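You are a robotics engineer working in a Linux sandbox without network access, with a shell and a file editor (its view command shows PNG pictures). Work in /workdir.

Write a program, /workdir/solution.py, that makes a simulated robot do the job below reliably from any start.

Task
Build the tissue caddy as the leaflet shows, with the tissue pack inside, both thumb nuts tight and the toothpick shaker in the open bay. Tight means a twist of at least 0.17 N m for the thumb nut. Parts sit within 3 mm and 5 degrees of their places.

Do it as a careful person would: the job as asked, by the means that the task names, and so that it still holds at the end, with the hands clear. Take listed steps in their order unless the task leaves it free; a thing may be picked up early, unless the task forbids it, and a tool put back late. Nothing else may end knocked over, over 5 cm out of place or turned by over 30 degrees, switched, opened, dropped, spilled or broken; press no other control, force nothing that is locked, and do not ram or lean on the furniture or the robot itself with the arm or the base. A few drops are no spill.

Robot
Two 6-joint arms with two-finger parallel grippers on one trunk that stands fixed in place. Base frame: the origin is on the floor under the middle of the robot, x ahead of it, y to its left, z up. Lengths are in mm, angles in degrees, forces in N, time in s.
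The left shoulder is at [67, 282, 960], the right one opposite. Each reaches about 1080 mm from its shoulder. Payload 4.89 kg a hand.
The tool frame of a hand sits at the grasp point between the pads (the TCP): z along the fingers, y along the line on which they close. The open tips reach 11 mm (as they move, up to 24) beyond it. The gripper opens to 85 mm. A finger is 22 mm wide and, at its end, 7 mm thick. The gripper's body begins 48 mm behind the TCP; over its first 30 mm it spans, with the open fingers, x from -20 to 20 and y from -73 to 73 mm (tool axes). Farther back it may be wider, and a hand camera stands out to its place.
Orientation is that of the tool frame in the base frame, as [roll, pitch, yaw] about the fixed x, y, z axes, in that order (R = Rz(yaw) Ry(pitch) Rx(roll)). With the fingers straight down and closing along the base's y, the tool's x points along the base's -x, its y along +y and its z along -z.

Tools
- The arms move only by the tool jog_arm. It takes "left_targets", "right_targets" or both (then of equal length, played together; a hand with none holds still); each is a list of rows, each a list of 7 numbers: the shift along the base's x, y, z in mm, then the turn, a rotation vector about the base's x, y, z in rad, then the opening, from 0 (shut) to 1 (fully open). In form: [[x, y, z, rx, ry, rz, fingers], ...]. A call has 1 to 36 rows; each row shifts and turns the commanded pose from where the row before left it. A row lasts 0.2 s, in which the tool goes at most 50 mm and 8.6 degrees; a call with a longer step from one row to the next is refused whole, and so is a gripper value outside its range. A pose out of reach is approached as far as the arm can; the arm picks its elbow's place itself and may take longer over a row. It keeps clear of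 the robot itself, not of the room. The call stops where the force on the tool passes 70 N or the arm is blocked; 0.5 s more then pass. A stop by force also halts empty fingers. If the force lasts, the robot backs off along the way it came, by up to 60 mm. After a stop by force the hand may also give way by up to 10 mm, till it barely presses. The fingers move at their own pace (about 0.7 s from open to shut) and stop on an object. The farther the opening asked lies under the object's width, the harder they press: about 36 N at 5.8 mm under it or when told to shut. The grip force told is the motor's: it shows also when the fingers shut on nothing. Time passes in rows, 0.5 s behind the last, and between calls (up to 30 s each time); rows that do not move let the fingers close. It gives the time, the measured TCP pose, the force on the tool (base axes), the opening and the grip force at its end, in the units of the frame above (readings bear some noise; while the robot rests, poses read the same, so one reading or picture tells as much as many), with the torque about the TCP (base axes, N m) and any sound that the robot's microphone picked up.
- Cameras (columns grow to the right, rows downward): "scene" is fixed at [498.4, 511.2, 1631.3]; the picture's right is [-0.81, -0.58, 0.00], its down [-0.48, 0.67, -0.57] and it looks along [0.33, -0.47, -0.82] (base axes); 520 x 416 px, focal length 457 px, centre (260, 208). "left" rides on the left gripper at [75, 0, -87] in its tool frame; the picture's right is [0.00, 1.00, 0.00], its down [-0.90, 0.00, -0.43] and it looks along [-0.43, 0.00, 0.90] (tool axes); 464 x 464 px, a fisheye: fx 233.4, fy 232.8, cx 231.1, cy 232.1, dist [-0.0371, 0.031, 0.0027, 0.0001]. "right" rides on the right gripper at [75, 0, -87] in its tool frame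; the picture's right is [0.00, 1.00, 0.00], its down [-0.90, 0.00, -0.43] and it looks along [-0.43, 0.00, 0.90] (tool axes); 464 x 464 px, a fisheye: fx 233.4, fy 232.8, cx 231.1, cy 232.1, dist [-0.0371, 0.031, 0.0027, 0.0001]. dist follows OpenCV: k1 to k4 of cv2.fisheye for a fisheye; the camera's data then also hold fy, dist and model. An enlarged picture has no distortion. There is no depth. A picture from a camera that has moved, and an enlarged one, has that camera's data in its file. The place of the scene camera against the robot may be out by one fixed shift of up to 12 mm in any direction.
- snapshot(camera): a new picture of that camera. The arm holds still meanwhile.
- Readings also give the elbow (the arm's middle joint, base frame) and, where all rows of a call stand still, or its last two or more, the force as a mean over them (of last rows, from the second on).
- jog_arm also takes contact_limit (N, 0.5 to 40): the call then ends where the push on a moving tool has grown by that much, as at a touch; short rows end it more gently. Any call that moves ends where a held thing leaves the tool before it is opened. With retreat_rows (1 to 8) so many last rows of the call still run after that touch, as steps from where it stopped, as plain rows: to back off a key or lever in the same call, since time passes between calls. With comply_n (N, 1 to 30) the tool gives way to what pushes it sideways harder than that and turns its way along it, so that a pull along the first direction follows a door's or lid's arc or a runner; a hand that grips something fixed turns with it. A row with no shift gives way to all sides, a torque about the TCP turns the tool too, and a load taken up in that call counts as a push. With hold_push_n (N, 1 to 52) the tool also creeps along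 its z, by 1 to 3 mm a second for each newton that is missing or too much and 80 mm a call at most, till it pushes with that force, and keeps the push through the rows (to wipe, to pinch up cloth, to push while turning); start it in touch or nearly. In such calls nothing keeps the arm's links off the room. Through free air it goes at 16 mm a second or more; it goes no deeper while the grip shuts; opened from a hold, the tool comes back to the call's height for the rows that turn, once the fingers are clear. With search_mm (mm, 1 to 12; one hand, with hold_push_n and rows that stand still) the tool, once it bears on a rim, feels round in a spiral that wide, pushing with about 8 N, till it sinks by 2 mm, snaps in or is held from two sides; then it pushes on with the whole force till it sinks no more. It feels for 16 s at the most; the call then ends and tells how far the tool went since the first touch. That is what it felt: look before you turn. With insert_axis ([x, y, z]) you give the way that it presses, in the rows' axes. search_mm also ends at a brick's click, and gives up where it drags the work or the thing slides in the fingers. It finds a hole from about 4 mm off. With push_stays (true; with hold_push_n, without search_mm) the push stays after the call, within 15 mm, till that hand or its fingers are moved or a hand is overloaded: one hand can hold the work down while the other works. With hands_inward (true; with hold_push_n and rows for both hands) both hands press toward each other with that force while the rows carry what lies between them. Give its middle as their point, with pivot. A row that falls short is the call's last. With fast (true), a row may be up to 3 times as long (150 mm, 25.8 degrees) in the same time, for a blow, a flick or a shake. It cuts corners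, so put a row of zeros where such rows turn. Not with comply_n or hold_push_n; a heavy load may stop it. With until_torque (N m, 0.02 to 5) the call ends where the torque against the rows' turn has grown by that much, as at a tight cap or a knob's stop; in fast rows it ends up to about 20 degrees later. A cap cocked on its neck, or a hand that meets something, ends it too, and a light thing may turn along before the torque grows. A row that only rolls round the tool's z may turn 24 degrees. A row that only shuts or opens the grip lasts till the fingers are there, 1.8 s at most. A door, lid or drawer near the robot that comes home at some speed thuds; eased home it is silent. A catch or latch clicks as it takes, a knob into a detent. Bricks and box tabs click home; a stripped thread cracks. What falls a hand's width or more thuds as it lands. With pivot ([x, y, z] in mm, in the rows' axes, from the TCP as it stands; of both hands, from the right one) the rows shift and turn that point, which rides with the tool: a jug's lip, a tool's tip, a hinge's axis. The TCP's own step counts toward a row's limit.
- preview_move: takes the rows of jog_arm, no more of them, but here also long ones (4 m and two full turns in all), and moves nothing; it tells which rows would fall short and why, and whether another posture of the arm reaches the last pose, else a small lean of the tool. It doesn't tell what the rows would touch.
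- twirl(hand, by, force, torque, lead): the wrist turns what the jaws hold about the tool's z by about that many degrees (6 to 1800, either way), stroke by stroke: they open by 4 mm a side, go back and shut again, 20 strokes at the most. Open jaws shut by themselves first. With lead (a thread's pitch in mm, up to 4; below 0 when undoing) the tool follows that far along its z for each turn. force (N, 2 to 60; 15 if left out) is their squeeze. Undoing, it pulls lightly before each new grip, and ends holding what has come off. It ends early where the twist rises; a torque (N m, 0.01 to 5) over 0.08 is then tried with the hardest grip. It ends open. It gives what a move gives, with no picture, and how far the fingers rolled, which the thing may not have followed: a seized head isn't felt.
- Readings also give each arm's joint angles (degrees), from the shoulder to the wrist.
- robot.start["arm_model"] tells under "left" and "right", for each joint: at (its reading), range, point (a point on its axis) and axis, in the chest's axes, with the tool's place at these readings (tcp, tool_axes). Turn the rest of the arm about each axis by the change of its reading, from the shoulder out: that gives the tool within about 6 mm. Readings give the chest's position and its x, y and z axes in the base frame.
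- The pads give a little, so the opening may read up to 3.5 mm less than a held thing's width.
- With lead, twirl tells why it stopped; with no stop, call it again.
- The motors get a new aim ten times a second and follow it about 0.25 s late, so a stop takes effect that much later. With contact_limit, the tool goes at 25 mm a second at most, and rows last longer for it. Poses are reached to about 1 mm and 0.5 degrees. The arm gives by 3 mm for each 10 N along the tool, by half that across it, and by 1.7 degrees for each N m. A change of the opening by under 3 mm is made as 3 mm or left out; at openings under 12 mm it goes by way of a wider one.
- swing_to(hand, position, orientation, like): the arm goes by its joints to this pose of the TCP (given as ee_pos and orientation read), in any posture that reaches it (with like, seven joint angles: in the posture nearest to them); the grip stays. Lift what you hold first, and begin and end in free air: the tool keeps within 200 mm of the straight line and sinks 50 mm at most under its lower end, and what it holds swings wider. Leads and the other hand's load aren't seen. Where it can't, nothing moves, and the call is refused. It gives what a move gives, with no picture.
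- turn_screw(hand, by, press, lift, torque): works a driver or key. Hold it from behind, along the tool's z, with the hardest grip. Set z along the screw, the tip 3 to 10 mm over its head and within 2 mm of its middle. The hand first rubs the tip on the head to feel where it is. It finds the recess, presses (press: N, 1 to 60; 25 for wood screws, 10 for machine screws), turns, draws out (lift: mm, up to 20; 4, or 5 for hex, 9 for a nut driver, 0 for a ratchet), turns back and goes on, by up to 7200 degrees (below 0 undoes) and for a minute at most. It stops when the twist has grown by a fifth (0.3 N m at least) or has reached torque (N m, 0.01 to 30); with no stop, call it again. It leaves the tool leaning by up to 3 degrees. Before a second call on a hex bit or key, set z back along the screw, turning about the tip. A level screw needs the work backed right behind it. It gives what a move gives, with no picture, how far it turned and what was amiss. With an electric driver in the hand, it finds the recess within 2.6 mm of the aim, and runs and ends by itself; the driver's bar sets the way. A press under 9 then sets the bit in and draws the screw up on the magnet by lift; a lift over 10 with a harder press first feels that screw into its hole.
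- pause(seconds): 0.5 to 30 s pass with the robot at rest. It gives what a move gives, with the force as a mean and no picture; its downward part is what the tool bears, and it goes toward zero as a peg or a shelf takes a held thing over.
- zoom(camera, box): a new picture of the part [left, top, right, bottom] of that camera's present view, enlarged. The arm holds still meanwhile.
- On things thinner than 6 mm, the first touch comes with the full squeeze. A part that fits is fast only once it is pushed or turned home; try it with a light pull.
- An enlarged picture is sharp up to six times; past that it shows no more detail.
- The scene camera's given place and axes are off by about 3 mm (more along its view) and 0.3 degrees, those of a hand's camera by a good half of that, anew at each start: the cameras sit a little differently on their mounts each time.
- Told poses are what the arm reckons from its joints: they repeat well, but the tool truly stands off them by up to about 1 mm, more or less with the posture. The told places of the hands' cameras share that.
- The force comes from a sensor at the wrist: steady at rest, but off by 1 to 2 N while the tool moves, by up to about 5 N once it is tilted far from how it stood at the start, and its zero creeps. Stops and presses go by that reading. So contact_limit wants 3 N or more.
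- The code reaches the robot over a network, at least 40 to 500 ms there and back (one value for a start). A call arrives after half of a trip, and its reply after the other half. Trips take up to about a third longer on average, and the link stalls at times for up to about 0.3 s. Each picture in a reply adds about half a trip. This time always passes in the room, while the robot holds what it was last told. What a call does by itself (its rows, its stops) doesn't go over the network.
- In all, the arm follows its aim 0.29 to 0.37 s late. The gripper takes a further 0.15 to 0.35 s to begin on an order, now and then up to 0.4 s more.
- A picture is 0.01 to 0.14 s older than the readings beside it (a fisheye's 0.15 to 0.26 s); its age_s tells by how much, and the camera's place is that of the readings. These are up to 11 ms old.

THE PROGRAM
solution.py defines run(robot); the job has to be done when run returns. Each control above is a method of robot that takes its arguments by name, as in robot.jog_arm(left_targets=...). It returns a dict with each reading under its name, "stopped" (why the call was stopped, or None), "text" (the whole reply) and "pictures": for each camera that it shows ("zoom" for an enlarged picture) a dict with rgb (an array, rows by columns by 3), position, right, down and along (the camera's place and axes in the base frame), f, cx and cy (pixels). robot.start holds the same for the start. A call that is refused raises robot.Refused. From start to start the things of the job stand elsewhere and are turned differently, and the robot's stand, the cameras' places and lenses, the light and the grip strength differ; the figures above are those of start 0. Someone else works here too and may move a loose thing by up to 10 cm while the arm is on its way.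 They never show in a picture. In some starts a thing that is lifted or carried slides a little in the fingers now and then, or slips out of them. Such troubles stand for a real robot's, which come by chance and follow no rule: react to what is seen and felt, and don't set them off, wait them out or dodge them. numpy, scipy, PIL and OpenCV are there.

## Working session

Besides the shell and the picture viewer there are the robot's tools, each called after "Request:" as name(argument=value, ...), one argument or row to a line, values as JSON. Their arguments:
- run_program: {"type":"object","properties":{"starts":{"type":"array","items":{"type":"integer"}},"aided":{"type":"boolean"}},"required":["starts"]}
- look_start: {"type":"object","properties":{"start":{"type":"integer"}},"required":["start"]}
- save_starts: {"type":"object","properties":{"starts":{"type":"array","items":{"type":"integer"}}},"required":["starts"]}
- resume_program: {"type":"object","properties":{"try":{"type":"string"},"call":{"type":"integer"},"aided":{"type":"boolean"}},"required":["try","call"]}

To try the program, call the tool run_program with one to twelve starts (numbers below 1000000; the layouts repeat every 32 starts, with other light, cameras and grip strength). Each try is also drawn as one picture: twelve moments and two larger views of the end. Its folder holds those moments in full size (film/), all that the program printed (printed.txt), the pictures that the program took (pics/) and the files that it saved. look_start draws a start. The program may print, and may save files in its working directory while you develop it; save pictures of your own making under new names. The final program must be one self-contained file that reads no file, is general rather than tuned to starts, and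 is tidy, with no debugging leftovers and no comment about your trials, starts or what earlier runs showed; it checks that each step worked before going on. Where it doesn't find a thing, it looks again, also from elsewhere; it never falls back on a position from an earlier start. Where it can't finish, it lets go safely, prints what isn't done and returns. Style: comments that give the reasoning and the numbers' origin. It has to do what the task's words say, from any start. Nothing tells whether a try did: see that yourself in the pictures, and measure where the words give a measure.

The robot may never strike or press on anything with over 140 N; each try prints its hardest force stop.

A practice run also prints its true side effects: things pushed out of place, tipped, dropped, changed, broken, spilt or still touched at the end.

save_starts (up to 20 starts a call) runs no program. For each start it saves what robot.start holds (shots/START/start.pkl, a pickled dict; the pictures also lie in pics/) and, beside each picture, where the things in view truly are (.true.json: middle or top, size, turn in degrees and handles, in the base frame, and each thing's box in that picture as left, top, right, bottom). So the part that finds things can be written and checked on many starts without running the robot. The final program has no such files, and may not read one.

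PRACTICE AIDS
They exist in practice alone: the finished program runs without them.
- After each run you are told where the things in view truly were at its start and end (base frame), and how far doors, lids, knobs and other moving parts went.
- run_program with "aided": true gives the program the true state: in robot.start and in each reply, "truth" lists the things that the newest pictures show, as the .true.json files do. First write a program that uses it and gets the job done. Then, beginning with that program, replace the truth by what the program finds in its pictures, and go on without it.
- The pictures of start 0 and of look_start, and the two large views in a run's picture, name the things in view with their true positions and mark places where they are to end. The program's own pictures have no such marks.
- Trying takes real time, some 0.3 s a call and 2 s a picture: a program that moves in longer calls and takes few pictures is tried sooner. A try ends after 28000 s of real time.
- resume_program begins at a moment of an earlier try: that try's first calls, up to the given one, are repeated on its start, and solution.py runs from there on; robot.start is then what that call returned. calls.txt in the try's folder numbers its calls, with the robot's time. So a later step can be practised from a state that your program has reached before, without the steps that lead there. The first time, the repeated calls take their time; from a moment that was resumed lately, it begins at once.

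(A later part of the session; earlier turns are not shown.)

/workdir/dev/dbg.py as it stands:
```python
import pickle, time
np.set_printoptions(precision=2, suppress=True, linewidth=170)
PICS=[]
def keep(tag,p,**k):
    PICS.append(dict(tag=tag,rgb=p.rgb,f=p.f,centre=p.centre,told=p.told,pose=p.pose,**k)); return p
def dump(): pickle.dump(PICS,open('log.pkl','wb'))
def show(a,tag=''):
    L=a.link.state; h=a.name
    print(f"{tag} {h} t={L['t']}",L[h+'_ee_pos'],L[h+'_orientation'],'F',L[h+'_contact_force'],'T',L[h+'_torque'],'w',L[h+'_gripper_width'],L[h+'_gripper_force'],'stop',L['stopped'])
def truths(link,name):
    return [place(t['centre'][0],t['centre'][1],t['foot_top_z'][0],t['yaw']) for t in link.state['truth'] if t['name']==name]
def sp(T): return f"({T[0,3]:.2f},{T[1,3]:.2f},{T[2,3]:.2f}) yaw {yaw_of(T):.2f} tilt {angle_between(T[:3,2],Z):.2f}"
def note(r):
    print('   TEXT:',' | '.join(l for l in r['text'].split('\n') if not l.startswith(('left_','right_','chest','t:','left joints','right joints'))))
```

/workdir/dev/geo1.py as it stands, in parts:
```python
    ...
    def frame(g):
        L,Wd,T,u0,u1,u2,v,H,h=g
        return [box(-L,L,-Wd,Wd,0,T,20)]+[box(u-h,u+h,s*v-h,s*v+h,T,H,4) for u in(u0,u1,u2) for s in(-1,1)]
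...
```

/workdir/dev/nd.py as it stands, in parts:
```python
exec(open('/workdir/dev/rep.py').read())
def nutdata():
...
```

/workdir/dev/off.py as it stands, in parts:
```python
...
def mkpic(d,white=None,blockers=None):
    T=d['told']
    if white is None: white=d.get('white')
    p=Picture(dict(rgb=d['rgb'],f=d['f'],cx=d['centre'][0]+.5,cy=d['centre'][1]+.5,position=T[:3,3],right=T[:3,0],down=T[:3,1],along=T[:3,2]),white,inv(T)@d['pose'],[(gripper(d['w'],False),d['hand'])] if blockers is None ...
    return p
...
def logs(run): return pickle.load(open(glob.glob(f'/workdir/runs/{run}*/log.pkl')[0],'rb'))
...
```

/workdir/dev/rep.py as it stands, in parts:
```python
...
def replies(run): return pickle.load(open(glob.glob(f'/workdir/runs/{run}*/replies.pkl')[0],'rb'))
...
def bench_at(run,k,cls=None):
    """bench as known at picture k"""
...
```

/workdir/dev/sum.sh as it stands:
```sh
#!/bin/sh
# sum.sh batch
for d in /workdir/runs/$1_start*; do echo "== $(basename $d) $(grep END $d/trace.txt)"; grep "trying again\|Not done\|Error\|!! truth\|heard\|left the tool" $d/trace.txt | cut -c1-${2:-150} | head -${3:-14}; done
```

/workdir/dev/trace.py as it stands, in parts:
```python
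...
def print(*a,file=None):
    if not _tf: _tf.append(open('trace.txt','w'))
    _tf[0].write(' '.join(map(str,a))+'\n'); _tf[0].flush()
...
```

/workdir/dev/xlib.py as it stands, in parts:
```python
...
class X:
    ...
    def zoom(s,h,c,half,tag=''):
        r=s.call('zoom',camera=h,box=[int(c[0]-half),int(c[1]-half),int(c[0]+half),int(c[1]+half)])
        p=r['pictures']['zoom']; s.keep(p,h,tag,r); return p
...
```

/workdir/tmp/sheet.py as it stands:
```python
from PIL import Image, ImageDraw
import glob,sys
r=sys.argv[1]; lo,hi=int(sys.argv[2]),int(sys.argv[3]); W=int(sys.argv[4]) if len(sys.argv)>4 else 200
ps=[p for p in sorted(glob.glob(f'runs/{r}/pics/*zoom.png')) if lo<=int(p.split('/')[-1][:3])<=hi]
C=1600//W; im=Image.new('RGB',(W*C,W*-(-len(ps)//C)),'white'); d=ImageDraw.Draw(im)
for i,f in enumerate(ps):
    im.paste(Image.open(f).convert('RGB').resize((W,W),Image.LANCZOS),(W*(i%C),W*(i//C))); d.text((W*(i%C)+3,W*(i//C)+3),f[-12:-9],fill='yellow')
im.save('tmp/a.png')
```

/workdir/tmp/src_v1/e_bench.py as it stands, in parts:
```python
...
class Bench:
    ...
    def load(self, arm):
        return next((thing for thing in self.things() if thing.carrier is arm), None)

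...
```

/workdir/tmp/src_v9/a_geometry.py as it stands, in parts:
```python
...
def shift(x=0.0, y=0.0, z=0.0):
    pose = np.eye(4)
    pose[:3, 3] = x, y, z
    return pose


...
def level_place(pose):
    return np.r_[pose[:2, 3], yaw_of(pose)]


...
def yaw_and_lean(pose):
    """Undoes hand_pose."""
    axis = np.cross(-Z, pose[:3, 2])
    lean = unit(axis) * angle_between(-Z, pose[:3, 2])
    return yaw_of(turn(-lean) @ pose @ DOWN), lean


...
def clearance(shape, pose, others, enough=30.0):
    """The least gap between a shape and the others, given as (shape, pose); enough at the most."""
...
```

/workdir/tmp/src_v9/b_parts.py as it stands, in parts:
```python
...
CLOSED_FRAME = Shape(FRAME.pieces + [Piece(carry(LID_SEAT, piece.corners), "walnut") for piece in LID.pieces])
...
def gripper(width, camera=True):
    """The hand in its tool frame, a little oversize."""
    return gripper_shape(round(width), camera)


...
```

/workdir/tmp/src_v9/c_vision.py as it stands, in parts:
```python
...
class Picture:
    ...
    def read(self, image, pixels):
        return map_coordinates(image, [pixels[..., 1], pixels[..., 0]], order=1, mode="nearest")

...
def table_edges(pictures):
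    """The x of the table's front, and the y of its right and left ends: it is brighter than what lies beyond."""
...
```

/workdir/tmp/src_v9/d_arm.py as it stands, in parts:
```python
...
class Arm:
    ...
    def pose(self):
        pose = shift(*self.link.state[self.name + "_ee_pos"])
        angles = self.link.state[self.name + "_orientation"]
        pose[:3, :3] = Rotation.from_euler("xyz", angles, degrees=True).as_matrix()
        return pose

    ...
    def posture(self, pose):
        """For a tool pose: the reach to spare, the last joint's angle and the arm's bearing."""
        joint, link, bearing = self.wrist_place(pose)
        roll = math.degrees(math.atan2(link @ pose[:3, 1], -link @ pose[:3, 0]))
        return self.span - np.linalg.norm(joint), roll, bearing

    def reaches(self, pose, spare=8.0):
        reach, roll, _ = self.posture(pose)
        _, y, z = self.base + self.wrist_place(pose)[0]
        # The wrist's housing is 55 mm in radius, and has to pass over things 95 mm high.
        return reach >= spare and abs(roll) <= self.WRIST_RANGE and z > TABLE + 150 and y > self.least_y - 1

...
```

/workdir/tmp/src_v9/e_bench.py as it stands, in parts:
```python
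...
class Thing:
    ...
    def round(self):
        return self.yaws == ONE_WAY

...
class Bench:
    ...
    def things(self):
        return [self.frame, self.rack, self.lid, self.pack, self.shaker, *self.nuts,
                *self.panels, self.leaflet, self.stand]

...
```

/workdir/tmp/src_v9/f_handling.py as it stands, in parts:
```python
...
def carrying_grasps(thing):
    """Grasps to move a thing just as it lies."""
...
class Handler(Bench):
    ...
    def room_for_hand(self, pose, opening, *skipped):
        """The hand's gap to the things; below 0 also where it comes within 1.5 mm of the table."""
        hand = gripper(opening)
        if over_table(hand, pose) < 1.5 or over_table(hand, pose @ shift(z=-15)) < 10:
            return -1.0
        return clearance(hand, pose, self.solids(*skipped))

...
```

```bash
cd /workdir && dev/sum.sh 046 170 16; echo; tail -50 runs/046_start31/trace.txt | cut -c1-220
```

```text
== 046_start22 END [376 1094s] 98 pictures, cpu 35
== 046_start23 END [389 1038s] 98 pictures, cpu 33
      !! truth cross panel [ 748. -121.  885.] yaw -19.0 tilt 0 off [ 1.05 -0.41 -6.33] -0
== 046_start24 END [380 1090s] 100 pictures, cpu 41
== 046_start25 END [414 1195s] 108 pictures, cpu 35
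      !! truth tissue pack [ 726. -332.  765.] yaw 144.0 tilt 0 off [ 25.81 -97.31  -0.  ] -2
trying again: the tissue pack isn't where it was
trying again: the lid doesn't go home
      !! truth lid [ 700. -389.  959.] yaw 180.0 tilt 5 off [ 0.27  0.08 -0.21] -0
      !! truth lid [ 700. -390.  959.] yaw 180.0 tilt 5 off [ 0.27 -0.92 -0.31] -0
      !! truth lid [695. -50. 865.] yaw -74.0 tilt 5 off [ 0.59 -1.23  0.67] 0
trying again: the lid doesn't go home
== 046_start26 END [423 1204s] 120 pictures, cpu 59
      !! truth thumb nut [763. -55. 747.] yaw -32.0 tilt 0 off [ 37.38 -36.81  -0.5 ] 0
trying again: the thumb nut isn't where it was
trying again: the tissue pack isn't seen in its place
== 046_start27 END [385 1055s] 102 pictures, cpu 35
== 046_start28 END [516 1428s] 135 pictures, cpu 58
trying again: the thread doesn't take the thumb nut
trying again: the thread doesn't take the thumb nut
trying again: the thread doesn't take the thumb nut
== 046_start29 END [376 1023s] 101 pictures, cpu 30
trying again: the short panel can't be watched
trying again: the short panel can't be watched
trying again: the short panel can't be watched
== 046_start30 END [419 1267s] 112 pictures, cpu 46
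== 046_start31 END [345 1190s] 93 pictures, cpu 2332
trying again: there is no way to move the thumb nut
trying again: there is no way to move the thumb nut
trying again: there is no way to move the thumb nut
trying again: there is no way to move the thumb nut
trying again: there is no way to move the thumb nut
trying again: there is no way to move the thumb nut
trying again: there is no way to move the thumb nut
trying again: there is no way to move the thumb nut
Not done: the thumb nuts and all that follows it in the leaflet, because there is no way to move the thumb nut.

   grasp thumb nut   33.0   right [1010.84  -58.9   765.7 ] (-37.79952987241213, array([-0.,  0.,  0.])) goal (827.11,27.81,826.00) yaw 48.89 tilt 0.00
   grasp thumb nut   33.0   left [1010.84  -58.9   765.7 ] (-37.79952987241213, array([-0.,  0.,  0.])) goal (827.11,27.81,826.00) yaw -11.11 tilt 0.00
   grasp thumb nut   33.0   left [1010.84  -58.9   765.7 ] (-7.799529872412095, array([-0.,  0.,  0.])) goal (827.11,27.81,826.00) yaw -41.11 tilt 0.00
   grasp thumb nut   33.0   left [1010.84  -58.9   765.7 ] (-67.7995298724121, array([-0.,  0.,  0.])) goal (827.11,27.81,826.00) yaw 18.89 tilt 0.00
   grasp thumb nut   33.0   left [1010.84  -58.9   765.7 ] (7.200470127587905, array([-0.,  0.,  0.])) goal (827.11,27.81,826.00) yaw -41.11 tilt 0.00
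   grasp thumb nut   33.0   left [1010.84  -58.9   765.7 ] (37.200470127587906, array([-0.,  0.,  0.])) goal (827.11,27.81,826.00) yaw -71.11 tilt 0.00
   grasp thumb nut   33.0   left [1010.84  -58.9   765.7 ] (-22.799529872412094, array([-0.,  0.,  0.])) goal (827.11,27.81,826.00) yaw -11.11 tilt 0.00
   grasp thumb nut   33.0   left [1010.84  -58.9   765.7 ] (7.200470127587905, array([-0.,  0.,  0.])) goal (827.11,27.81,826.00) yaw -41.11 tilt 0.00
   grasp thumb nut   33.0   left [1010.84  -58.9   765.7 ] (37.200470127587906, array([-0.,  0.,  0.])) goal (827.11,27.81,826.00) yaw -71.11 tilt 0.00
   grasp thumb nut   33.0   left [1010.84  -58.9   765.7 ] (-22.799529872412094, array([-0.,  0.,  0.])) goal (827.11,27.81,826.00) yaw -11.11 tilt 0.00
   grasp thumb nut   33.0   left [1010.84  -58.9   765.7 ] (7.200470127587905, array([-0.,  0.,  0.])) goal (827.11,27.81,826.00) yaw -41.11 tilt 0.00
   grasp thumb nut   33.0   left [1010.84  -58.9   765.7 ] (37.200470127587906, array([-0.,  0.,  0.])) goal (827.11,27.81,826.00) yaw -71.11 tilt 0.00
   grasp thumb nut   33.0   left [1010.84  -58.9   765.7 ] (-22.799529872412094, array([-0.,  0.,  0.])) goal (827.11,27.81,826.00) yaw -11.11 tilt 0.00
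   grasp thumb nut   33.0   left [1010.84  -58.9   765.7 ] (-7.799529872412095, array([-0.,  0.,  0.])) goal (827.11,27.81,826.00) yaw -11.11 tilt 0.00
   grasp thumb nut   33.0   left [1010.84  -58.9   765.7 ] (22.200470127587902, array([-0.,  0.,  0.])) goal (827.11,27.81,826.00) yaw -41.11 tilt 0.00
   grasp thumb nut   33.0   left [1010.84  -58.9   765.7 ] (-37.79952987241213, array([-0.,  0.,  0.])) goal (827.11,27.81,826.00) yaw 18.89 tilt 0.00
   grasp thumb nut   33.0   left [1010.84  -58.9   765.7 ] (7.200470127587905, array([-0.,  0.,  0.])) goal (827.11,27.81,826.00) yaw -41.11 tilt 0.00
   grasp thumb nut   33.0   left [1010.84  -58.9   765.7 ] (37.200470127587906, array([-0.,  0.,  0.])) goal (827.11,27.81,826.00) yaw -71.11 tilt 0.00
   grasp thumb nut   33.0   left [1010.84  -58.9   765.7 ] (-22.799529872412094, array([-0.,  0.,  0.])) goal (827.11,27.81,826.00) yaw -11.11 tilt 0.00
   grasp thumb nut   33.0   left [1010.84  -58.9   765.7 ] (7.200470127587905, array([-0.,  0.,  0.])) goal (827.11,27.81,826.00) yaw -41.11 tilt 0.00
   grasp thumb nut   33.0   left [1010.84  -58.9   765.7 ] (37.200470127587906, array([-0.,  0.,  0.])) goal (827.11,27.81,826.00) yaw -71.11 tilt 0.00
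   grasp thumb nut   33.0   left [1010.84  -58.9   765.7 ] (-22.799529872412094, array([-0.,  0.,  0.])) goal (827.11,27.81,826.00) yaw -11.11 tilt 0.00
   grasp thumb nut   33.0   left [1010.84  -58.9   765.7 ] (-7.799529872412095, array([-0.,  0.,  0.])) goal (827.11,27.81,826.00) yaw -11.11 tilt 0.00
   grasp thumb nut   33.0   left [1010.84  -58.9   765.7 ] (22.200470127587902, array([-0.,  0.,  0.])) goal (827.11,27.81,826.00) yaw -41.11 tilt 0.00
   grasp thumb nut   33.0   left [1010.84  -58.9   765.7 ] (-37.79952987241213, array([-0.,  0.,  0.])) goal (827.11,27.81,826.00) yaw 18.89 tilt 0.00
   grasp thumb nut   33.0   left [1010.84  -58.9   765.7 ] (7.200470127587905, array([-0.,  0.,  0.])) goal (827.11,27.81,826.00) yaw -41.11 tilt 0.00
   grasp thumb nut   33.0   left [1010.84  -58.9   765.7 ] (37.200470127587906, array([-0.,  0.,  0.])) goal (827.11,27.81,826.00) yaw -71.11 tilt 0.00
   grasp thumb nut   33.0   left [1010.84  -58.9   765.7 ] (-22.799529872412094, array([-0.,  0.,  0.])) goal (827.11,27.81,826.00) yaw -11.11 tilt 0.00
   grasp thumb nut   33.0   left [1010.84  -58.9   765.7 ] (-52.79952987241211, array([-0.,  0.,  0.])) goal (827.11,27.81,826.00) yaw -11.11 tilt 0.00
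   grasp thumb nut   33.0   left [1010.84  -58.9   765.7 ] (-22.799529872412094, array([-0.,  0.,  0.])) goal (827.11,27.81,826.00) yaw -41.11 tilt 0.00
   grasp thumb nut   33.0   left [1010.84  -58.9   765.7 ] (-82.79952987241212, array([-0.,  0.,  0.])) goal (827.11,27.81,826.00) yaw 18.89 tilt 0.00
   grasp thumb nut   33.0   left [1010.84  -58.9   765.7 ] (7.200470127587905, array([-0.,  0.,  0.])) goal (827.11,27.81,826.00) yaw -41.11 tilt 0.00
   grasp thumb nut   33.0   left [1010.84  -58.9   765.7 ] (37.200470127587906, array([-0.,  0.,  0.])) goal (827.11,27.81,826.00) yaw -71.11 tilt 0.00
   grasp thumb nut   33.0   left [1010.84  -58.9   765.7 ] (-22.799529872412094, array([-0.,  0.,  0.])) goal (827.11,27.81,826.00) yaw -11.11 tilt 0.00
   grasp thumb nut   33.0   left [1010.84  -58.9   765.7 ] (7.200470127587905, array([-0.,  0.,  0.])) goal (827.11,27.81,826.00) yaw -41.11 tilt 0.00
   grasp thumb nut   33.0   left [1010.84  -58.9   765.7 ] (37.200470127587906, array([-0.,  0.,  0.])) goal (827.11,27.81,826.00) yaw -71.11 tilt 0.00
   grasp thumb nut   33.0   left [1010.84  -58.9   765.7 ] (-22.799529872412094, array([-0.,  0.,  0.])) goal (827.11,27.81,826.00) yaw -11.11 tilt 0.00
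   grasp thumb nut   33.0   left [1010.84  -58.9   765.7 ] (7.200470127587905, array([-0.,  0.,  0.])) goal (827.11,27.81,826.00) yaw -41.11 tilt 0.00
   grasp thumb nut   33.0   left [1010.84  -58.9   765.7 ] (37.200470127587906, array([-0.,  0.,  0.])) goal (827.11,27.81,826.00) yaw -71.11 tilt 0.00
   grasp thumb nut   33.0   left [1010.84  -58.9   765.7 ] (-22.799529872412094, array([-0.,  0.,  0.])) goal (827.11,27.81,826.00) yaw -11.11 tilt 0.00
   grasp thumb nut   33.0   left [1010.84  -58.9   765.7 ] (-52.79952987241211, array([-0.,  0.,  0.])) goal (827.11,27.81,826.00) yaw -11.11 tilt 0.00
   grasp thumb nut   33.0   left [1010.84  -58.9   765.7 ] (-22.799529872412094, array([-0.,  0.,  0.])) goal (827.11,27.81,826.00) yaw -41.11 tilt 0.00
   grasp thumb nut   33.0   left [1010.84  -58.9   765.7 ] (-82.79952987241212, array([-0.,  0.,  0.])) goal (827.11,27.81,826.00) yaw 18.89 tilt 0.00
   grasp thumb nut   33.0   left [1010.84  -58.9   765.7 ] (7.200470127587905, array([-0.,  0.,  0.])) goal (827.11,27.81,826.00) yaw -41.11 tilt 0.00
   grasp thumb nut   33.0   left [1010.84  -58.9   765.7 ] (37.200470127587906, array([-0.,  0.,  0.])) goal (827.11,27.81,826.00) yaw -71.11 tilt 0.00
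   grasp thumb nut   33.0   left [1010.84  -58.9   765.7 ] (-22.799529872412094, array([-0.,  0.,  0.])) goal (827.11,27.81,826.00) yaw -11.11 tilt 0.00
trying again: there is no way to move the thumb nut
trying again: there is no way to move the thumb nut
Not done: the thumb nuts and all that follows it in the leaflet, because there is no way to move the thumb nut.
END [345 1190s] 93 pictures, cpu 2332
```

```bash
cd /workdir && grep -v "^   grasp thumb nut   33.0" runs/046_start31/trace.txt | tail -32 | cut -c1-200; ls dev; cat dev/off.py | head -60
```

```text
[332 1031s] set_aside thumb nut
trying again: there is no way to move the thumb nut
[332 1031s] recover 
[332 1031s] find_again frame
      best walnut273 p[87, 88] 0.90 n403 d [-0.15 -0.17  0.09 -0.01 -0.03  0.02]
      best walnut273 p[87, 88] 0.03 n15 d [-28.02 -32.44   0.15  -0.    -0.     1.07]
   found (774.46,57.48,740.00) yaw -71.10 tilt 0.00
[336 1072s] fit_nut thumb nut 
[336 1072s] stand_up thumb nut
[336 1072s] set_aside thumb nut
trying again: there is no way to move the thumb nut
[336 1072s] recover 
[336 1072s] find_again frame
      best walnut273 p[89, 90] 0.90 n380 d [ 0.08  0.07  0.13 -0.01 -0.03 -0.02]
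      best walnut273 p[89, 90] 0.04 n21 d [-23.25 -34.68   0.16  -0.    -0.    -0.8 ]
   found (774.52,57.56,740.00) yaw -71.12 tilt 0.00
[340 1114s] fit_nut thumb nut 
[340 1114s] stand_up thumb nut
[340 1114s] set_aside thumb nut
trying again: there is no way to move the thumb nut
[340 1114s] recover 
[340 1114s] find_again frame
      best walnut273 p[91, 92] 0.92 n410 d [ 0.19 -0.13  0.12 -0.01 -0.01  0.01]
      best walnut273 p[91, 92] 0.06 n32 d [-56.46 -14.13   0.01  -0.     0.    32.2 ]
   found (774.70,57.44,740.00) yaw -71.11 tilt 0.00
[344 1155s] fit_nut thumb nut 
[344 1155s] stand_up thumb nut
[344 1155s] set_aside thumb nut
trying again: there is no way to move the thumb nut
trying again: there is no way to move the thumb nut
Not done: the thumb nuts and all that follows it in the leaflet, because there is no way to move the thumb nut.
END [345 1190s] 93 pictures, cpu 2332
dbg.py
e1.py
e2.py
e3.py
e4.py
e5.py
ed.py
endstat.py
geo1.py
lab.py
lint.py
meas.py
miss.py
nd.py
off.py
packstat.py
pics.py
plan.py
rep.py
resid.py
slips.py
sum.sh
surv.py
t1.py
trace.py
v.py
xlib.py
z_drift.py
z_drop.py
z_flat.py
z_mix.py
z_pack.py
z_scan.py
z_tip.py
import glob,pickle,time,sys
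for f in sorted(glob.glob('/workdir/src/[a-y]_*.py')): exec(compile(open(f).read(),f,'exec'))
exec(open('/workdir/dev/dbg.py').read())
from PIL import Image
def mkpic(d,white=None,blockers=None):
    T=d['told']
    if white is None: white=d.get('white')
    p=Picture(dict(rgb=d['rgb'],f=d['f'],cx=d['centre'][0]+.5,cy=d['centre'][1]+.5,position=T[:3,3],right=T[:3,0],down=T[:3,1],along=T[:3,2]),white,inv(T)@d['pose'],[(gripper(d['w'],False),d['hand'])] if blockers is None else blockers)
    return p
def draw(p,items,scale=2,gam=.7):
    im=cv2.resize((255*(p.rgb/255.)**gam).astype(np.uint8),None,fx=scale,fy=scale,interpolation=cv2.INTER_CUBIC)
    def pt(q,c): cv2.circle(im,tuple(int(round(v*8)) for v in (q+.5)*scale-.5),8,c,-1,cv2.LINE_AA,3)
    for it in items:
        shape,pose=it[:2]; others=it[2] if len(it)>2 else ()
        for q in p.outline(shape,pose,others,3)[1]: pt(q,(255,0,0))
        for q in p.match_edges(shape,pose,others,2)[1]: pt(q,(0,255,0))
    return im
def wire(p,im,shape,pose,scale=2,c=(255,255,0)):
    for pc in shape.pieces:
        W=carry(pose,pc.edge_samples(3)[:,0]); W=W[(W-p.eye)@p.pose[:3,2]>10]
        for q in p.pixels(W):
            if abs(q).max()<3000: cv2.circle(im,tuple(int(v) for v in (q+.5)*scale),1,c,-1)
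def save(ims,cols=2,name='/workdir/tmp/a.png'):
    h=max(i.shape[0] for i in ims); w=max(i.shape[1] for i in ims); rows=(len(ims)+cols-1)//cols
    M=np.zeros((h*rows,w*cols,3),np.uint8)
    for k,i in enumerate(ims): M[k//cols*h:k//cols*h+i.shape[0],k%cols*w:k%cols*w+i.shape[1]]=i if i.ndim==3 else i[...,None]
    Image.fromarray(M).save(name)

def logs(run): return pickle.load(open(glob.glob(f'/workdir/runs/{run}*/log.pkl')[0],'rb'))
SHAPES={'frame':FRAME,'rack':RACK,'lid':LID,'tissue pack':PACK,'shaker':SHAKER,'thumb nut':NUT,'leaflet':LEAFLET,"lid's stand":LID_STAND,**{k+' panel':v for k,v in PANELS.items()}}
def view(d,scale=1,skip=()):
    p=mkpic(d); th=[(SHAPES[n],T) for n,T in d['things'] if n not in skip]
    return draw(p,[(s,T,[o for o in th if o[1] is not T]) for s,T in th if hasattr(s,'edges')],scale)

BYKEY={s.colour.replace(' ','')+f'{s.size:.0f}'+'c'*(len(s.pieces)>10):s for s in [*SHAPES.values(),STUD,FULL_RACK,NUT_FACE,NUT_BODY,SHAKER_CAP,CLOSED_FRAME] if hasattr(s,'edges')}
BYKEY['walnut274']=FRAME
def viewfit(d,scale=1):
    p=mkpic(d); p.pose=d.get('pose2',p.pose); F=[(BYKEY[k],T) for k,T in d.get('fits',[]) if k in BYKEY]
    th=[(SHAPES[n],T) for n,T in d['things'] if not any(SHAPES[n] is s and distance(T,U)<25 for s,U in F)]
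    return draw(p,[(s,T,th+[o for o in F if o[1] is not T]) for s,T in F],scale)
```

```bash
cd /workdir && python3 tmp/sheet.py 045_start31 360 440 200; python3 - <<'EOF'
import json,glob
for f in sorted(glob.glob('/workdir/runs/045_start31/pics/*zoom.json')):
    n=int(f.split('/')[-1][:3])
    if 360<=n<=440:
        j=json.load(open(f)); print(n,[round(v) for v in j['position']],[round(v,2) for v in j['along']])
EOF
```

```text
366 [641, 104, 971] [0.36, 0.23, -0.9]
379 [942, -44, 961] [0.21, -0.05, -0.98]
383 [1001, -57, 883] [0.21, -0.04, -0.98]
387 [941, -43, 962] [0.21, -0.05, -0.98]
392 [1002, -56, 882] [0.21, -0.05, -0.98]
396 [942, -42, 962] [0.21, -0.05, -0.98]
400 [1002, -55, 882] [0.21, -0.05, -0.98]
409 [749, -54, 1005] [0.44, -0.43, -0.79]
412 [786, -252, 1004] [0.26, 0.57, -0.78]
414 [894, -86, 986] [-0.62, -0.36, -0.7]
416 [695, -219, 986] [0.62, 0.35, -0.7]
418 [840, 28, 986] [0.0, -0.72, -0.7]
420 [764, -153, 954] [0.42, 0.09, -0.9]
424 [766, -154, 853] [0.42, 0.09, -0.9]
427 [899, 3, 968] [-0.4, 0.14, -0.9]
440 [757, 2, 972] [0.4, 0.15, -0.9]
```

```bash
cd /workdir && cat dev/rep.py; grep -n "there is no way" runs/046_start31/trace.txt | head -2; grep -v "^   grasp thumb nut   33.0" runs/046_start31/trace.txt | grep -n -B12 "there is no way" | head -40 | cut -c1-200
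```

```text
exec(open('/workdir/dev/off.py').read())
np.set_printoptions(precision=2,suppress=True,linewidth=200)
def replies(run): return pickle.load(open(glob.glob(f'/workdir/runs/{run}*/replies.pkl')[0],'rb'))
class Fake:
    def __init__(s,start): s.start=start
def bench_at(run,k,cls=None):
    """bench as known at picture k"""
    R=replies(run); d=logs(run)[k]; b=(cls or Builder)(Fake(R[0][1])); b.link.state.update(R[d['call']][1]); nuts=list(b.nuts); b.rack.shape=RACK
    for n,T in d['things']:
        if n.endswith(' panel'): t=new_panel(n.split()[0]); b.panels.append(t)
        elif n=='thumb nut': t=nuts.pop(0)
        else: t=next(t for t in b.things() if t.name==n)
        t.put_at(T)
    b.edge=592
    return b
564:trying again: there is no way to move the thumb nut
910:trying again: there is no way to move the thumb nut
212-  [304 742s] PULL right [703.6, 142.3, 859.4] [-179.9, 0.0, 80.0] F [1.0, -0.8, -4.3] T [-0.01, 0.09, 0.02] w 22.5 24.6
213-  [306 745s] opening 38.0 right [703.3, 143.1, 857.3] [179.9, 0.0, 80.1] F [0.1, 0.3, 0.2] T [-0.05, 0.03, 0.0] w 38.4 0.1
214-[307 746s] tighten thumb nut
215-      best brass36 p[80] 0.74 n20 d [-1.39  1.19  0.    0.    0.    0.09]
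216-  [310 754s] opening 33.0 right [703.4, 143.1, 884.1] [-179.9, 0.2, -148.1] F [0.4, -0.1, 0.4] T [0.01, 0.05, 0.02] w 33.6 0.0
217-    [312 822s] twirl >> fingers rolled: 1050.0 | strokes: 7
218-  [313 824s] opening 33.0 right [703.4, 143.5, 855.3] [-179.5, -0.4, 62.3] F [0.6, -0.2, 0.2] T [0.0, 0.09, -0.01] w 34.4 0.1
219-    [315 897s] twirl >> fingers rolled: 847.0 | strokes: 7 | stopped: the twist at the wrist rose to the torque asked for
220-  [316 898s] opening 33.0 right [702.6, 143.9, 852.8] [-179.5, -0.5, 141.7] F [0.6, -0.3, 0.4] T [0.03, 0.07, 0.0] w 34.4 0.0
221-[317 900s] fit_nut thumb nut 
222-[317 900s] stand_up thumb nut
223-[317 900s] set_aside thumb nut
224:trying again: there is no way to move the thumb nut
225-[317 900s] recover 
226-  [318 932s] opening 43.4 right [702.6, 143.6, 882.9] [-179.5, -0.5, 141.7] F [0.0, 0.1, 0.2] T [0.0, -0.03, 0.0] w 43.3 0.0
227-[319 934s] find_again frame
228-      best walnut273 p[81, 82] 0.90 n377 d [-1.42  0.88  0.14 -0.01 -0.02 -0.19]
229-      best walnut273 p[81, 82] 0.04 n24 d [-24.84  -6.19  -0.07   0.     0.     1.15]
230-   found (774.64,57.45,740.00) yaw -71.11 tilt 0.00
231-[324 948s] fit_nut thumb nut 
232-[324 948s] stand_up thumb nut
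233-[324 948s] set_aside thumb nut
234:trying again: there is no way to move the thumb nut
235-[324 948s] recover 
236-[324 948s] find_again frame
237-      best walnut273 p[83, 84] 0.91 n403 d [-0.06  0.05  0.02 -0.   -0.02  0.03]
238-      best walnut273 p[83, 84] 0.03 n19 d [-27.12 -31.03  -0.03   0.     0.     0.93]
239-   found (774.56,57.50,740.00) yaw -71.09 tilt 0.00
240-[328 989s] fit_nut thumb nut 
241-[328 989s] stand_up thumb nut
242-[328 989s] set_aside thumb nut
243:trying again: there is no way to move the thumb nut
244-[328 989s] recover 
245-[328 989s] find_again frame
246-      best walnut273 p[85, 86] 0.91 n403 d [ 0.09  0.14  0.03 -0.   -0.02 -0.03]
247-      best walnut273 p[85, 86] 0.13 n66 d [-45.64  -5.02  -0.17  -0.    -0.01  32.69]
248-   found (774.63,57.65,740.00) yaw -71.12 tilt 0.00
249-[332 1031s] fit_nut thumb nut 
250-[332 1031s] stand_up thumb nut
251-[332 1031s] set_aside thumb nut
```

```bash
cd /workdir && cat > tmp/q.py <<'EOF'
exec(open('/workdir/dev/rep.py').read())
b=bench_at('046_start31',83)
R=replies('046_start31'); L=logs('046_start31')
pics=[mkpic(L[k]) for k in (0,1)]
b.edge,b.ends=table_edges(pics); b.arms[1].least_y=b.ends[0]-20; print(b.edge,b.ends)
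b.frame.shape=CLOSED_FRAME
for t in b.things():
    if t.local is not None and 'panel' not in t.name: print(t.name,level_place(t.pose),t.pose[2,3])
print([(t['name'],t['centre'],t['yaw']) for n,r in R[:8] for t in r.get('truth') or [] if t['name']=='leaflet'][:1])
nut=b.nuts[1] if b.nuts[1].pose[2,3]<760 else b.nuts[0]
import collections
C=collections.Counter()
for g in carrying_grasps(nut):
    P=nut.pose@g.pose
    room=b.room_for_hand(P,g.opening,nut)
    for a in b.arms:
        if a.reaches(P,12):
            who=min((t for t in b.things() if t.local is not None and t is not nut),key=lambda t:clearance(gripper(g.opening),P,[(t.shape,t.pose)]))
            print(a.name,'yaw %.0f'%yaw_and_lean(P)[0],'lean',np.linalg.norm(yaw_and_lean(P)[1]).round(),'cost %.0f'%g.cost,'reach %.0f %.0f'%(a.posture(P)[0],a.posture(shift(z=70)@P)[0]),a.reaches(shift(z=70)@P),'room %.1f'%room,who.name) if g.cost<40 else 0
EOF
python3 tmp/q.py
```

```text
642.0 [-672.  536.]
frame [774.64  57.45 -71.11] 740.000000000021
rack [925.78 212.97 -10.31] 740.0
tissue pack [764.93  85.83 108.89] 756.0000000000173
shaker [ 996.26 -116.04   13.99] 740.0000000000304
thumb nut [702.81 143.85  18.89] 826.000000000003
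thumb nut [1010.84  -58.9    -7.8 ] 740.0000000000217
leaflet [1052.  -156.    -1.5] 740.0
lid's stand [ 931.19 -335.02  115.48] 740.0000000000217
[('leaflet', [1141.0, -148.0, 873.0], -91.0)]
right yaw -8 lean 30.0 cost 31 reach 12 12 True room -5.5 shaker
right yaw -8 lean 38.0 cost 39 reach 30 32 True room -11.5 frame
right yaw 7 lean 30.0 cost 31 reach 25 25 True room -15.9 shaker
right yaw 7 lean 38.0 cost 39 reach 45 48 True room -10.6 shaker
right yaw 22 lean 30.0 cost 31 reach 29 29 True room -17.4 shaker
right yaw 22 lean 38.0 cost 39 reach 51 53 True room -18.0 shaker
right yaw 37 lean 30.0 cost 31 reach 25 25 True room -14.9 shaker
right yaw 37 lean 38.0 cost 39 reach 46 49 True room -15.3 shaker
right yaw 52 lean 30.0 cost 31 reach 13 12 True room -17.7 shaker
right yaw 52 lean 38.0 cost 39 reach 32 33 True room -16.4 shaker
right yaw 172 lean 30.0 cost 31 reach 12 12 True room -5.5 shaker
right yaw 172 lean 38.0 cost 39 reach 30 32 True room -0.7 shaker
right yaw -143 lean 30.0 cost 31 reach 25 25 True room -14.9 shaker
right yaw -143 lean 38.0 cost 39 reach 46 49 True room -15.3 shaker
right yaw -128 lean 30.0 cost 31 reach 13 12 True room -17.7 shaker
right yaw -128 lean 38.0 cost 39 reach 32 33 True room -16.4 shaker
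```

```bash
cd /workdir && cat dev/plan.py | head -70; grep -B14 -A6 "trying again" runs/046_start29/trace.txt | cut -c1-200 | head -60
```

```text
exec(open('/workdir/dev/off.py').read()); exec(open('/workdir/dev/lab.py').read())
import json
class Fake:
    def __init__(s,n): s.start=pickle.load(open(f'/workdir/shots/{n}/start.pkl','rb'))
def bench(n,cls=None):
    b=(cls or Handler)(Fake(n)); T={}
    for f in glob.glob(f'/workdir/shots/{n}/pics/*.true.json'):
        for t in json.load(open(f))['things']: T[t['name'],tuple(t['centre'])]=t
    th=tr_things(T.values()); nuts=list(b.nuts)
    for name,sh,P in th:
        if name.endswith(' panel'): p=new_panel(name.split()[0]); p.put_at(P); b.panels.append(p)
        elif sh is NUT: nuts.pop().put_at(P)
        elif sh is not RACK: next(t for t in b.things() if t.shape is sh).put_at(P)
    c=sorted([p.pose for p in b.panels],key=lambda P:P[1,3])[3]; b.rack.put_at(shift(z=-8)@c); b.rack.shape=RACK
    b.stand.put_at(b.lid.pose@shift(z=-12))
    b.edge=640 if n in (4,8,1) else 592
    return b
  [188 379s] opening 14.0 left [677.2, -100.3, 835.9] [179.9, 0.1, -122.2] F [0.1, 0.3, 0.3] T [-0.05, -0.02, 0.05] w 14.1 0.1
[189 380s] press_home left long panel
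  [190 382s] opening 0.0 left [677.0, -100.3, 865.5] [179.9, 0.1, -122.2] F [-0.4, 0.6, -0.9] T [-0.09, -0.09, 0.02] w 0.0 34.4
    [191 384s] jog_arm >> stopped in row 11 (left hand): TOUCH
  [191 384s] lower left 30.8 -> 23.5 left [677.4, -100.6, 842.0] [179.9, 0.1, -122.2] F [-0.1, 0.2, 0.7] T [-0.04, -0.03, 0.06] w 0.0 33.1
  [193 387s] opening 19.0 left [677.0, -100.3, 861.8] [179.9, 0.1, -122.2] F [-0.3, 0.9, -0.7] T [-0.12, -0.05, 0.03] w 18.7 0.1
      best pine152 p[59] 0.96 n104 d [-0.07  0.05  0.   -0.    0.    0.22]
   MISFIT long panel [-0.    0.09  0.22]
[195 388s] fit short panel 
[195 388s] stand_up short panel
   grasp short panel   14.0   left [915.92 133.93 810.24] (2.69658990523805, array([ 0.47, -9.99,  0.  ])) goal (800.78,-55.34,756.00) yaw 57.74 tilt 0.00
      best pine78 p[60] 0.73 n67 d [ 0.4  -1.63 -0.16  0.04 -0.01  0.32]
  [200 397s] opening -2.0 left [916.6, 133.0, 809.9] [179.9, 10.0, -176.8] F [-0.3, 0.4, 0.6] T [-0.05, -0.05, 0.04] w 4.8 40.1
      best pine78 p[61] 0.59 n44 d [ 0.02 -0.14  0.    0.    0.   -0.13]
trying again: the short panel can't be watched
[203 403s] recover 
[204 404s] find_again frame
      best walnut273 p[62, 63] 0.78 n259 d [-0.    1.11  0.02 -0.    0.   -0.08]
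      best walnut273 p[62, 63] 0.16 n59 d [-19.7   15.73   0.13   0.    -0.     7.45]
   found (726.92,-96.30,740.00) yaw 57.66 tilt 0.00
[209 415s] fit short panel 
trying again: the short panel can't be watched
[211 423s] recover 
[212 424s] find_again frame
      best walnut273 p[64, 65] 0.80 n266 d [-0.38  0.13  0.28  0.   -0.    0.  ]
      best walnut273 p[64, 65] 0.16 n59 d [-19.97  16.22   0.07   0.    -0.     7.47]
   found (726.53,-96.17,740.00) yaw 57.66 tilt 0.00
[217 435s] fit short panel 
trying again: the short panel can't be watched
[219 443s] recover 
[220 444s] find_again frame
      best walnut273 p[66, 67] 0.78 n255 d [ 0.08 -0.28 -0.01 -0.01  0.    0.12]
      best walnut273 p[66, 67] 0.11 n40 d [-9.58  8.79  0.12  0.01 -0.   13.78]
   found (726.61,-96.44,740.00) yaw 57.78 tilt 0.00
[225 455s] put_away left short panel
```

```bash
cd /workdir && grep -n "start_nut\|PULL\|trying\|fit_nut\|best brass\|lower \|settled" runs/046_start28/trace.txt | awk -F: '$1>0' | sed -n '/fit_nut/,$p' | cut -c1-190; echo; sed -n '/fit lid/,/fit_nut/p' runs/046_start25/trace.txt | cut -c1-190 | head -60
```

```text
251:[343 723s] fit_nut thumb nut 
258:      best brass36 p[98] 0.96 n26 d [ 0.34  0.51  0.18 -0.   -0.   -0.83]
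260:      best brass31 p[99] 0.93 n28 d [ 0.42 -0.16  0.   -0.   -0.    0.32]
262:  [354 755s] lower right 29.0 -> 25.8 right [844.8, -206.7, 767.3] [179.9, 20.0, -119.7] F [-0.8, -0.4, -2.1] T [0.14, -0.16, 0.0] w 22.7 25.6
274:      best brass36 p[105] 1.00 n27 d [-0.12 -0.02  0.2  -0.   -0.   -0.85]
276:      best brass31 p[106] 0.88 n22 d [ 0.27  1.01  0.    0.   -0.   -0.17]
277:      best brass12 p[107] 0.89 n25 d [ 1.43 -0.69  0.01 -0.   -0.   -0.  ]
278:   [384 825s] settled [ 0.09 -0.24  0.01  0.1   0.2  -0.21]
280:  [385 828s] lower right 17.0 -> 11.2 right [798.1, -132.3, 861.3] [-179.9, -0.2, -28.3] F [-0.6, 0.2, 0.9] T [-0.05, -0.08, 0.04] w 22.3 29.0
281:  [387 838s] PULL right [797.5, -132.3, 864.7] [-179.8, 0.2, 59.7] F [-0.6, -0.4, -0.4] T [0.05, -0.07, 0.02] w 22.3 28.6
282:trying again: the thread doesn't take the thumb nut
288:[393 852s] fit_nut thumb nut 
289:      best brass12 p[110] 0.75 n21 d [ 0.14  1.12  0.   -0.    0.    0.  ]
290:   [398 865s] settled [-0.08 -0.05  0.5  -0.3  -0.3   0.04]
292:  [399 867s] lower right 17.0 -> 11.0 right [797.2, -132.7, 861.0] [179.6, 0.3, -28.7] F [-1.1, -0.5, 0.5] T [0.02, -0.03, 0.04] w 22.3 28.7
293:  [401 877s] PULL right [797.1, -132.3, 864.2] [179.9, 0.2, 59.4] F [-1.0, -0.2, -0.8] T [-0.01, -0.12, 0.02] w 22.3 28.7
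294:trying again: the thread doesn't take the thumb nut
300:[407 892s] fit_nut thumb nut 
301:      best brass12 p[113] 0.79 n22 d [-0.02  1.04  0.   -0.    0.    0.  ]
302:   [411 903s] settled [ 0.04  0.08  0.4   0.    0.   -0.15]
304:  [412 905s] lower right 17.0 -> 10.9 right [798.0, -132.5, 861.2] [-180.0, 0.0, -28.5] F [-0.3, -0.1, 0.9] T [0.01, -0.03, 0.05] w 22.3 28.9
305:  [414 915s] PULL right [797.8, -132.2, 865.3] [-179.9, 0.3, 59.2] F [-0.4, 0.0, -0.5] T [-0.01, -0.06, 0.04] w 22.3 28.2
306:trying again: the thread doesn't take the thumb nut
314:  [423 940s] lower right 29.0 -> 26.3 right [808.0, -421.1, 766.3] [-180.0, -0.2, 180.0] F [-0.8, -0.5, 0.4] T [0.05, -0.1, 0.03] w 22.3 28.1
319:      best brass36 p[116, 117] 0.00 n0 d [-0. -0.  0.  0.  0. -0.]
322:      best brass36 p[116, 117] 0.00 n0 d [-0. -0.  0.  0.  0. -0.]
326:[436 972s] fit_nut thumb nut 
329:      best brass36 p[121] 1.00 n28 d [-0.04 -0.13  0.21 -0.   -0.   -0.55]
331:      best brass31 p[122] 0.93 n27 d [ 0.87  1.11  0.   -0.    0.   -0.03]
332:      best brass12 p[123] 0.96 n27 d [-0.11  1.42  0.01 -0.   -0.   -0.  ]
333:   [446 999s] settled [-0.1   0.08  0.2  -0.   -0.2  -0.24]
335:  [447 1001s] lower right 17.0 -> 11.2 right [798.5, -132.6, 860.4] [-180.0, 0.2, -28.4] F [-0.7, -0.2, 1.2] T [0.02, -0.08, 0.05] w 22.7 26.0
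336:  [449 1011s] PULL right [798.5, -132.2, 859.5] [179.9, 0.2, 59.8] F [-1.3, 1.2, -4.1] T [-0.03, -0.13, 0.02] w 22.3 24.6
339:      best brass36 p[124] 0.96 n27 d [ 2.16  0.28  0.   -0.    0.    0.1 ]
347:[465 1179s] fit_nut thumb nut 
350:      best brass36 p[125] 1.00 n28 d [-0.34  0.22  0.16 -0.   -0.    0.42]
352:      best brass31 p[126] 0.96 n26 d [ 0.14  1.17  0.   -0.    0.   -0.01]
353:      best brass12 p[127] 0.64 n18 d [ 1.35  0.01  0.   -0.   -0.    0.  ]
354:   [475 1201s] settled [ 0.06 -0.16 -0.19 -0.2   0.1   0.2 ]
356:  [476 1203s] lower right 17.0 -> 11.7 right [739.8, 27.8, 859.9] [179.8, -0.1, -16.4] F [-0.9, -0.2, 0.5] T [-0.04, -0.05, 0.02] w 22.7 31.6
357:  [478 1213s] PULL right [740.8, 27.6, 859.3] [180.0, 0.1, 71.3] F [-0.4, -1.7, -4.8] T [0.17, 0.06, 0.0] w 22.7 31.7
360:      best brass36 p[128] 0.81 n22 d [ 0.72  3.58  0.   -0.   -0.   -1.46]
378:   [508 1409s] settled [ 0.42 -0.29  0.42 -0.16 -0.39 -0.21]
379:  [509 1415s] lower right 32.0 -> 31.8 right [785.7, 52.8, 889.3] [179.9, 0.2, -98.4] F [-0.6, -0.5, 0.0] T [0.06, -0.07, 0.02] w 39.6 25.3
381:  [510 1420s] lower right 62.2 -> 55.2 right [785.4, 52.7, 834.1] [179.9, 0.2, -98.4] F [-0.7, -0.3, 1.3] T [0.04, -0.05, 0.04] w 39.6 25.4

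[280 611s] fit lid 
[280 611s] stand_up lid
   grasp lid   46.0   right [ 952.77 -257.43  776.05] (68.45007370915394, array([ 0.,  0., -0.])) goal (761.55,-28.90,818.00) yaw 105.94 tilt 0.00
      best walnut194 p[81] 0.93 n223 d [ 1.05 -0.38  0.22  0.03 -0.02  0.04]
  [286 625s] opening 29.0 right [954.1, -257.9, 776.6] [-179.8, 0.3, -111.2] F [0.2, 0.6, -0.1] T [-0.09, 0.04, -0.01] w 36.0 33.4
      best walnut194 p[82] 0.91 n145 d [ 0.65 -0.25 -0.02  0.   -0.    0.26]
      best walnut194 p[84, 83] 0.84 n244 d [ 0.12 -0.01  0.04 -0.4   0.37  0.06]
      fit walnut273 p[84, 83] 0.73 n66 d [-1.99  0.83 -0.75  0.01 -0.    0.68] [ 1.35 -0.11 -0.53  0.03 -0.03  0.07]
      fit walnut194 p[84, 83] 0.90 n265 d [  0.03  -0.22 -21.82  -0.48   0.18   0.07] 
   in hand [ 0.08 31.72 23.75 -0.49  0.49  0.07] frame (751.31,0.77,740.00) yaw 106.63 tilt 0.00
   [295 644s] settled [-0.05  0.02 -0.28  0.01 -0.11  0.1 ]
    [296 647s] jog_arm >> stopped in row 11 (right hand): TOUCH
  [296 647s] lower right 32.0 -> 9.8 right [790.8, -18.8, 857.5] [-179.4, 0.5, -73.5] F [0.7, 1.2, -1.4] T [-0.12, -0.04, -0.06] w 36.0 33.3
   [301 656s] settled [-0.16 -0.14 -0.38  0.01 -0.11  0.1 ]
    [302 660s] jog_arm >> stopped in row 18 (right hand): TOUCH
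  [302 660s] lower right 32.0 -> 17.4 right [791.0, -19.8, 850.0] [-179.8, 0.9, -73.7] F [1.0, 0.8, 0.5] T [-0.06, 0.01, -0.02] w 36.0 34.0
trying again: the lid doesn't go home
[302 660s] recover 
[303 662s] find_again frame
      !! truth lid [ 700. -389.  959.] yaw 180.0 tilt 5 off [ 0.27  0.08 -0.21] -0
      !! truth lid [ 700. -390.  959.] yaw 180.0 tilt 5 off [ 0.27 -0.92 -0.31] -0
      best walnut273 p[85, 86] 0.83 n191 d [ 1.65 -1.2   0.14 -0.01 -0.01 -0.48]
      best walnut273 p[85, 86] 0.06 n21 d [13.02 54.16 -0.08  0.   -0.   15.98]
   found (752.95,-0.43,740.00) yaw 106.14 tilt 0.00
[308 675s] fit lid 
      !! truth lid [695. -50. 865.] yaw -74.0 tilt 5 off [ 0.59 -1.23  0.67] 0
      best walnut194 p[88, 87] 0.81 n223 d [ 0.39 -0.2   0.6  -1.99 -3.93 -0.04]
      fit walnut273 p[88, 87] 0.76 n71 d [-1.66  1.09 -0.73  0.01 -0.01  0.6 ] [ 1.46 -0.23 -0.8   0.   -0.03  0.07]
      fit walnut194 p[88, 87] 0.89 n264 d [ 0.39 -0.13  0.8  -2.06 -4.14 -0.03] 
   in hand [-0.19 31.91 22.64 -2.57 -3.65  0.01] frame (751.28,0.65,740.00) yaw 106.74 tilt 0.00
   [315 695s] settled [ 0.14 -0.16 -0.5   0.14 -0.15 -0.13]
    [316 698s] jog_arm >> stopped in row 13 (right hand): TOUCH
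  [316 698s] lower right 32.0 -> 11.1 right [789.4, -18.4, 856.5] [-177.5, -3.1, -73.4] F [0.3, 1.0, -1.1] T [-0.09, 0.0, -0.02] w 36.0 33.4
trying again: the lid doesn't go home
[316 698s] recover 
[317 701s] find_again frame
      best walnut273 p[89, 90] 0.81 n188 d [ 1.58 -1.2   0.14 -0.01 -0.01 -0.6 ]
      best walnut273 p[89, 90] 0.06 n20 d [-10.89  68.29  -0.02  -0.     0.    18.07]
   found (752.86,-0.54,740.00) yaw 106.14 tilt 0.00
[322 714s] fit lid 
      best walnut194 p[92, 91] 0.83 n243 d [ 0.35 -0.33  0.64 -0.73 -1.48  0.06]
      fit walnut273 p[92, 91] 0.98 n98 d [-0.38  2.06 -0.36 -0.02  0.   -0.28] [ 1.11 -0.32 -1.36  0.04 -0.04  0.08]
      fit walnut194 p[92, 91] 0.91 n269 d [  2.46  -1.74 -21.06  -0.86  -1.79   0.1 ] 
   in hand [-0.03 31.68 22.61 -3.42 -5.46  0.09] frame (752.48,1.55,740.00) yaw 105.86 tilt 0.00
   [329 734s] settled [ 0.1  -0.2  -0.56 -0.22  0.24 -0.12]
    [330 740s] jog_arm >> stopped in row 25 (right hand): TOUCH
  [330 740s] lower right 32.0 -> 25.3 right [788.9, -16.8, 842.5] [-176.9, -5.6, -74.1] F [0.0, 0.2, 1.1] T [-0.1, -0.03, -0.03] w 36.0 33.9
  [331 741s] opening 46.0 right [788.9, -16.8, 842.5] [-176.9, -5.6, -74.1] F [0.3, 0.8, -0.9] T [-0.12, 0.0, -0.01] w 46.4 0.0
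      best walnut194 p[93] 1.00 n117 d [-0.52  0.38 -0.02  0.   -0.    0.13]
   MISFIT lid [0.51 0.4  0.13]
[334 744s] fit_nut thumb nut 
```

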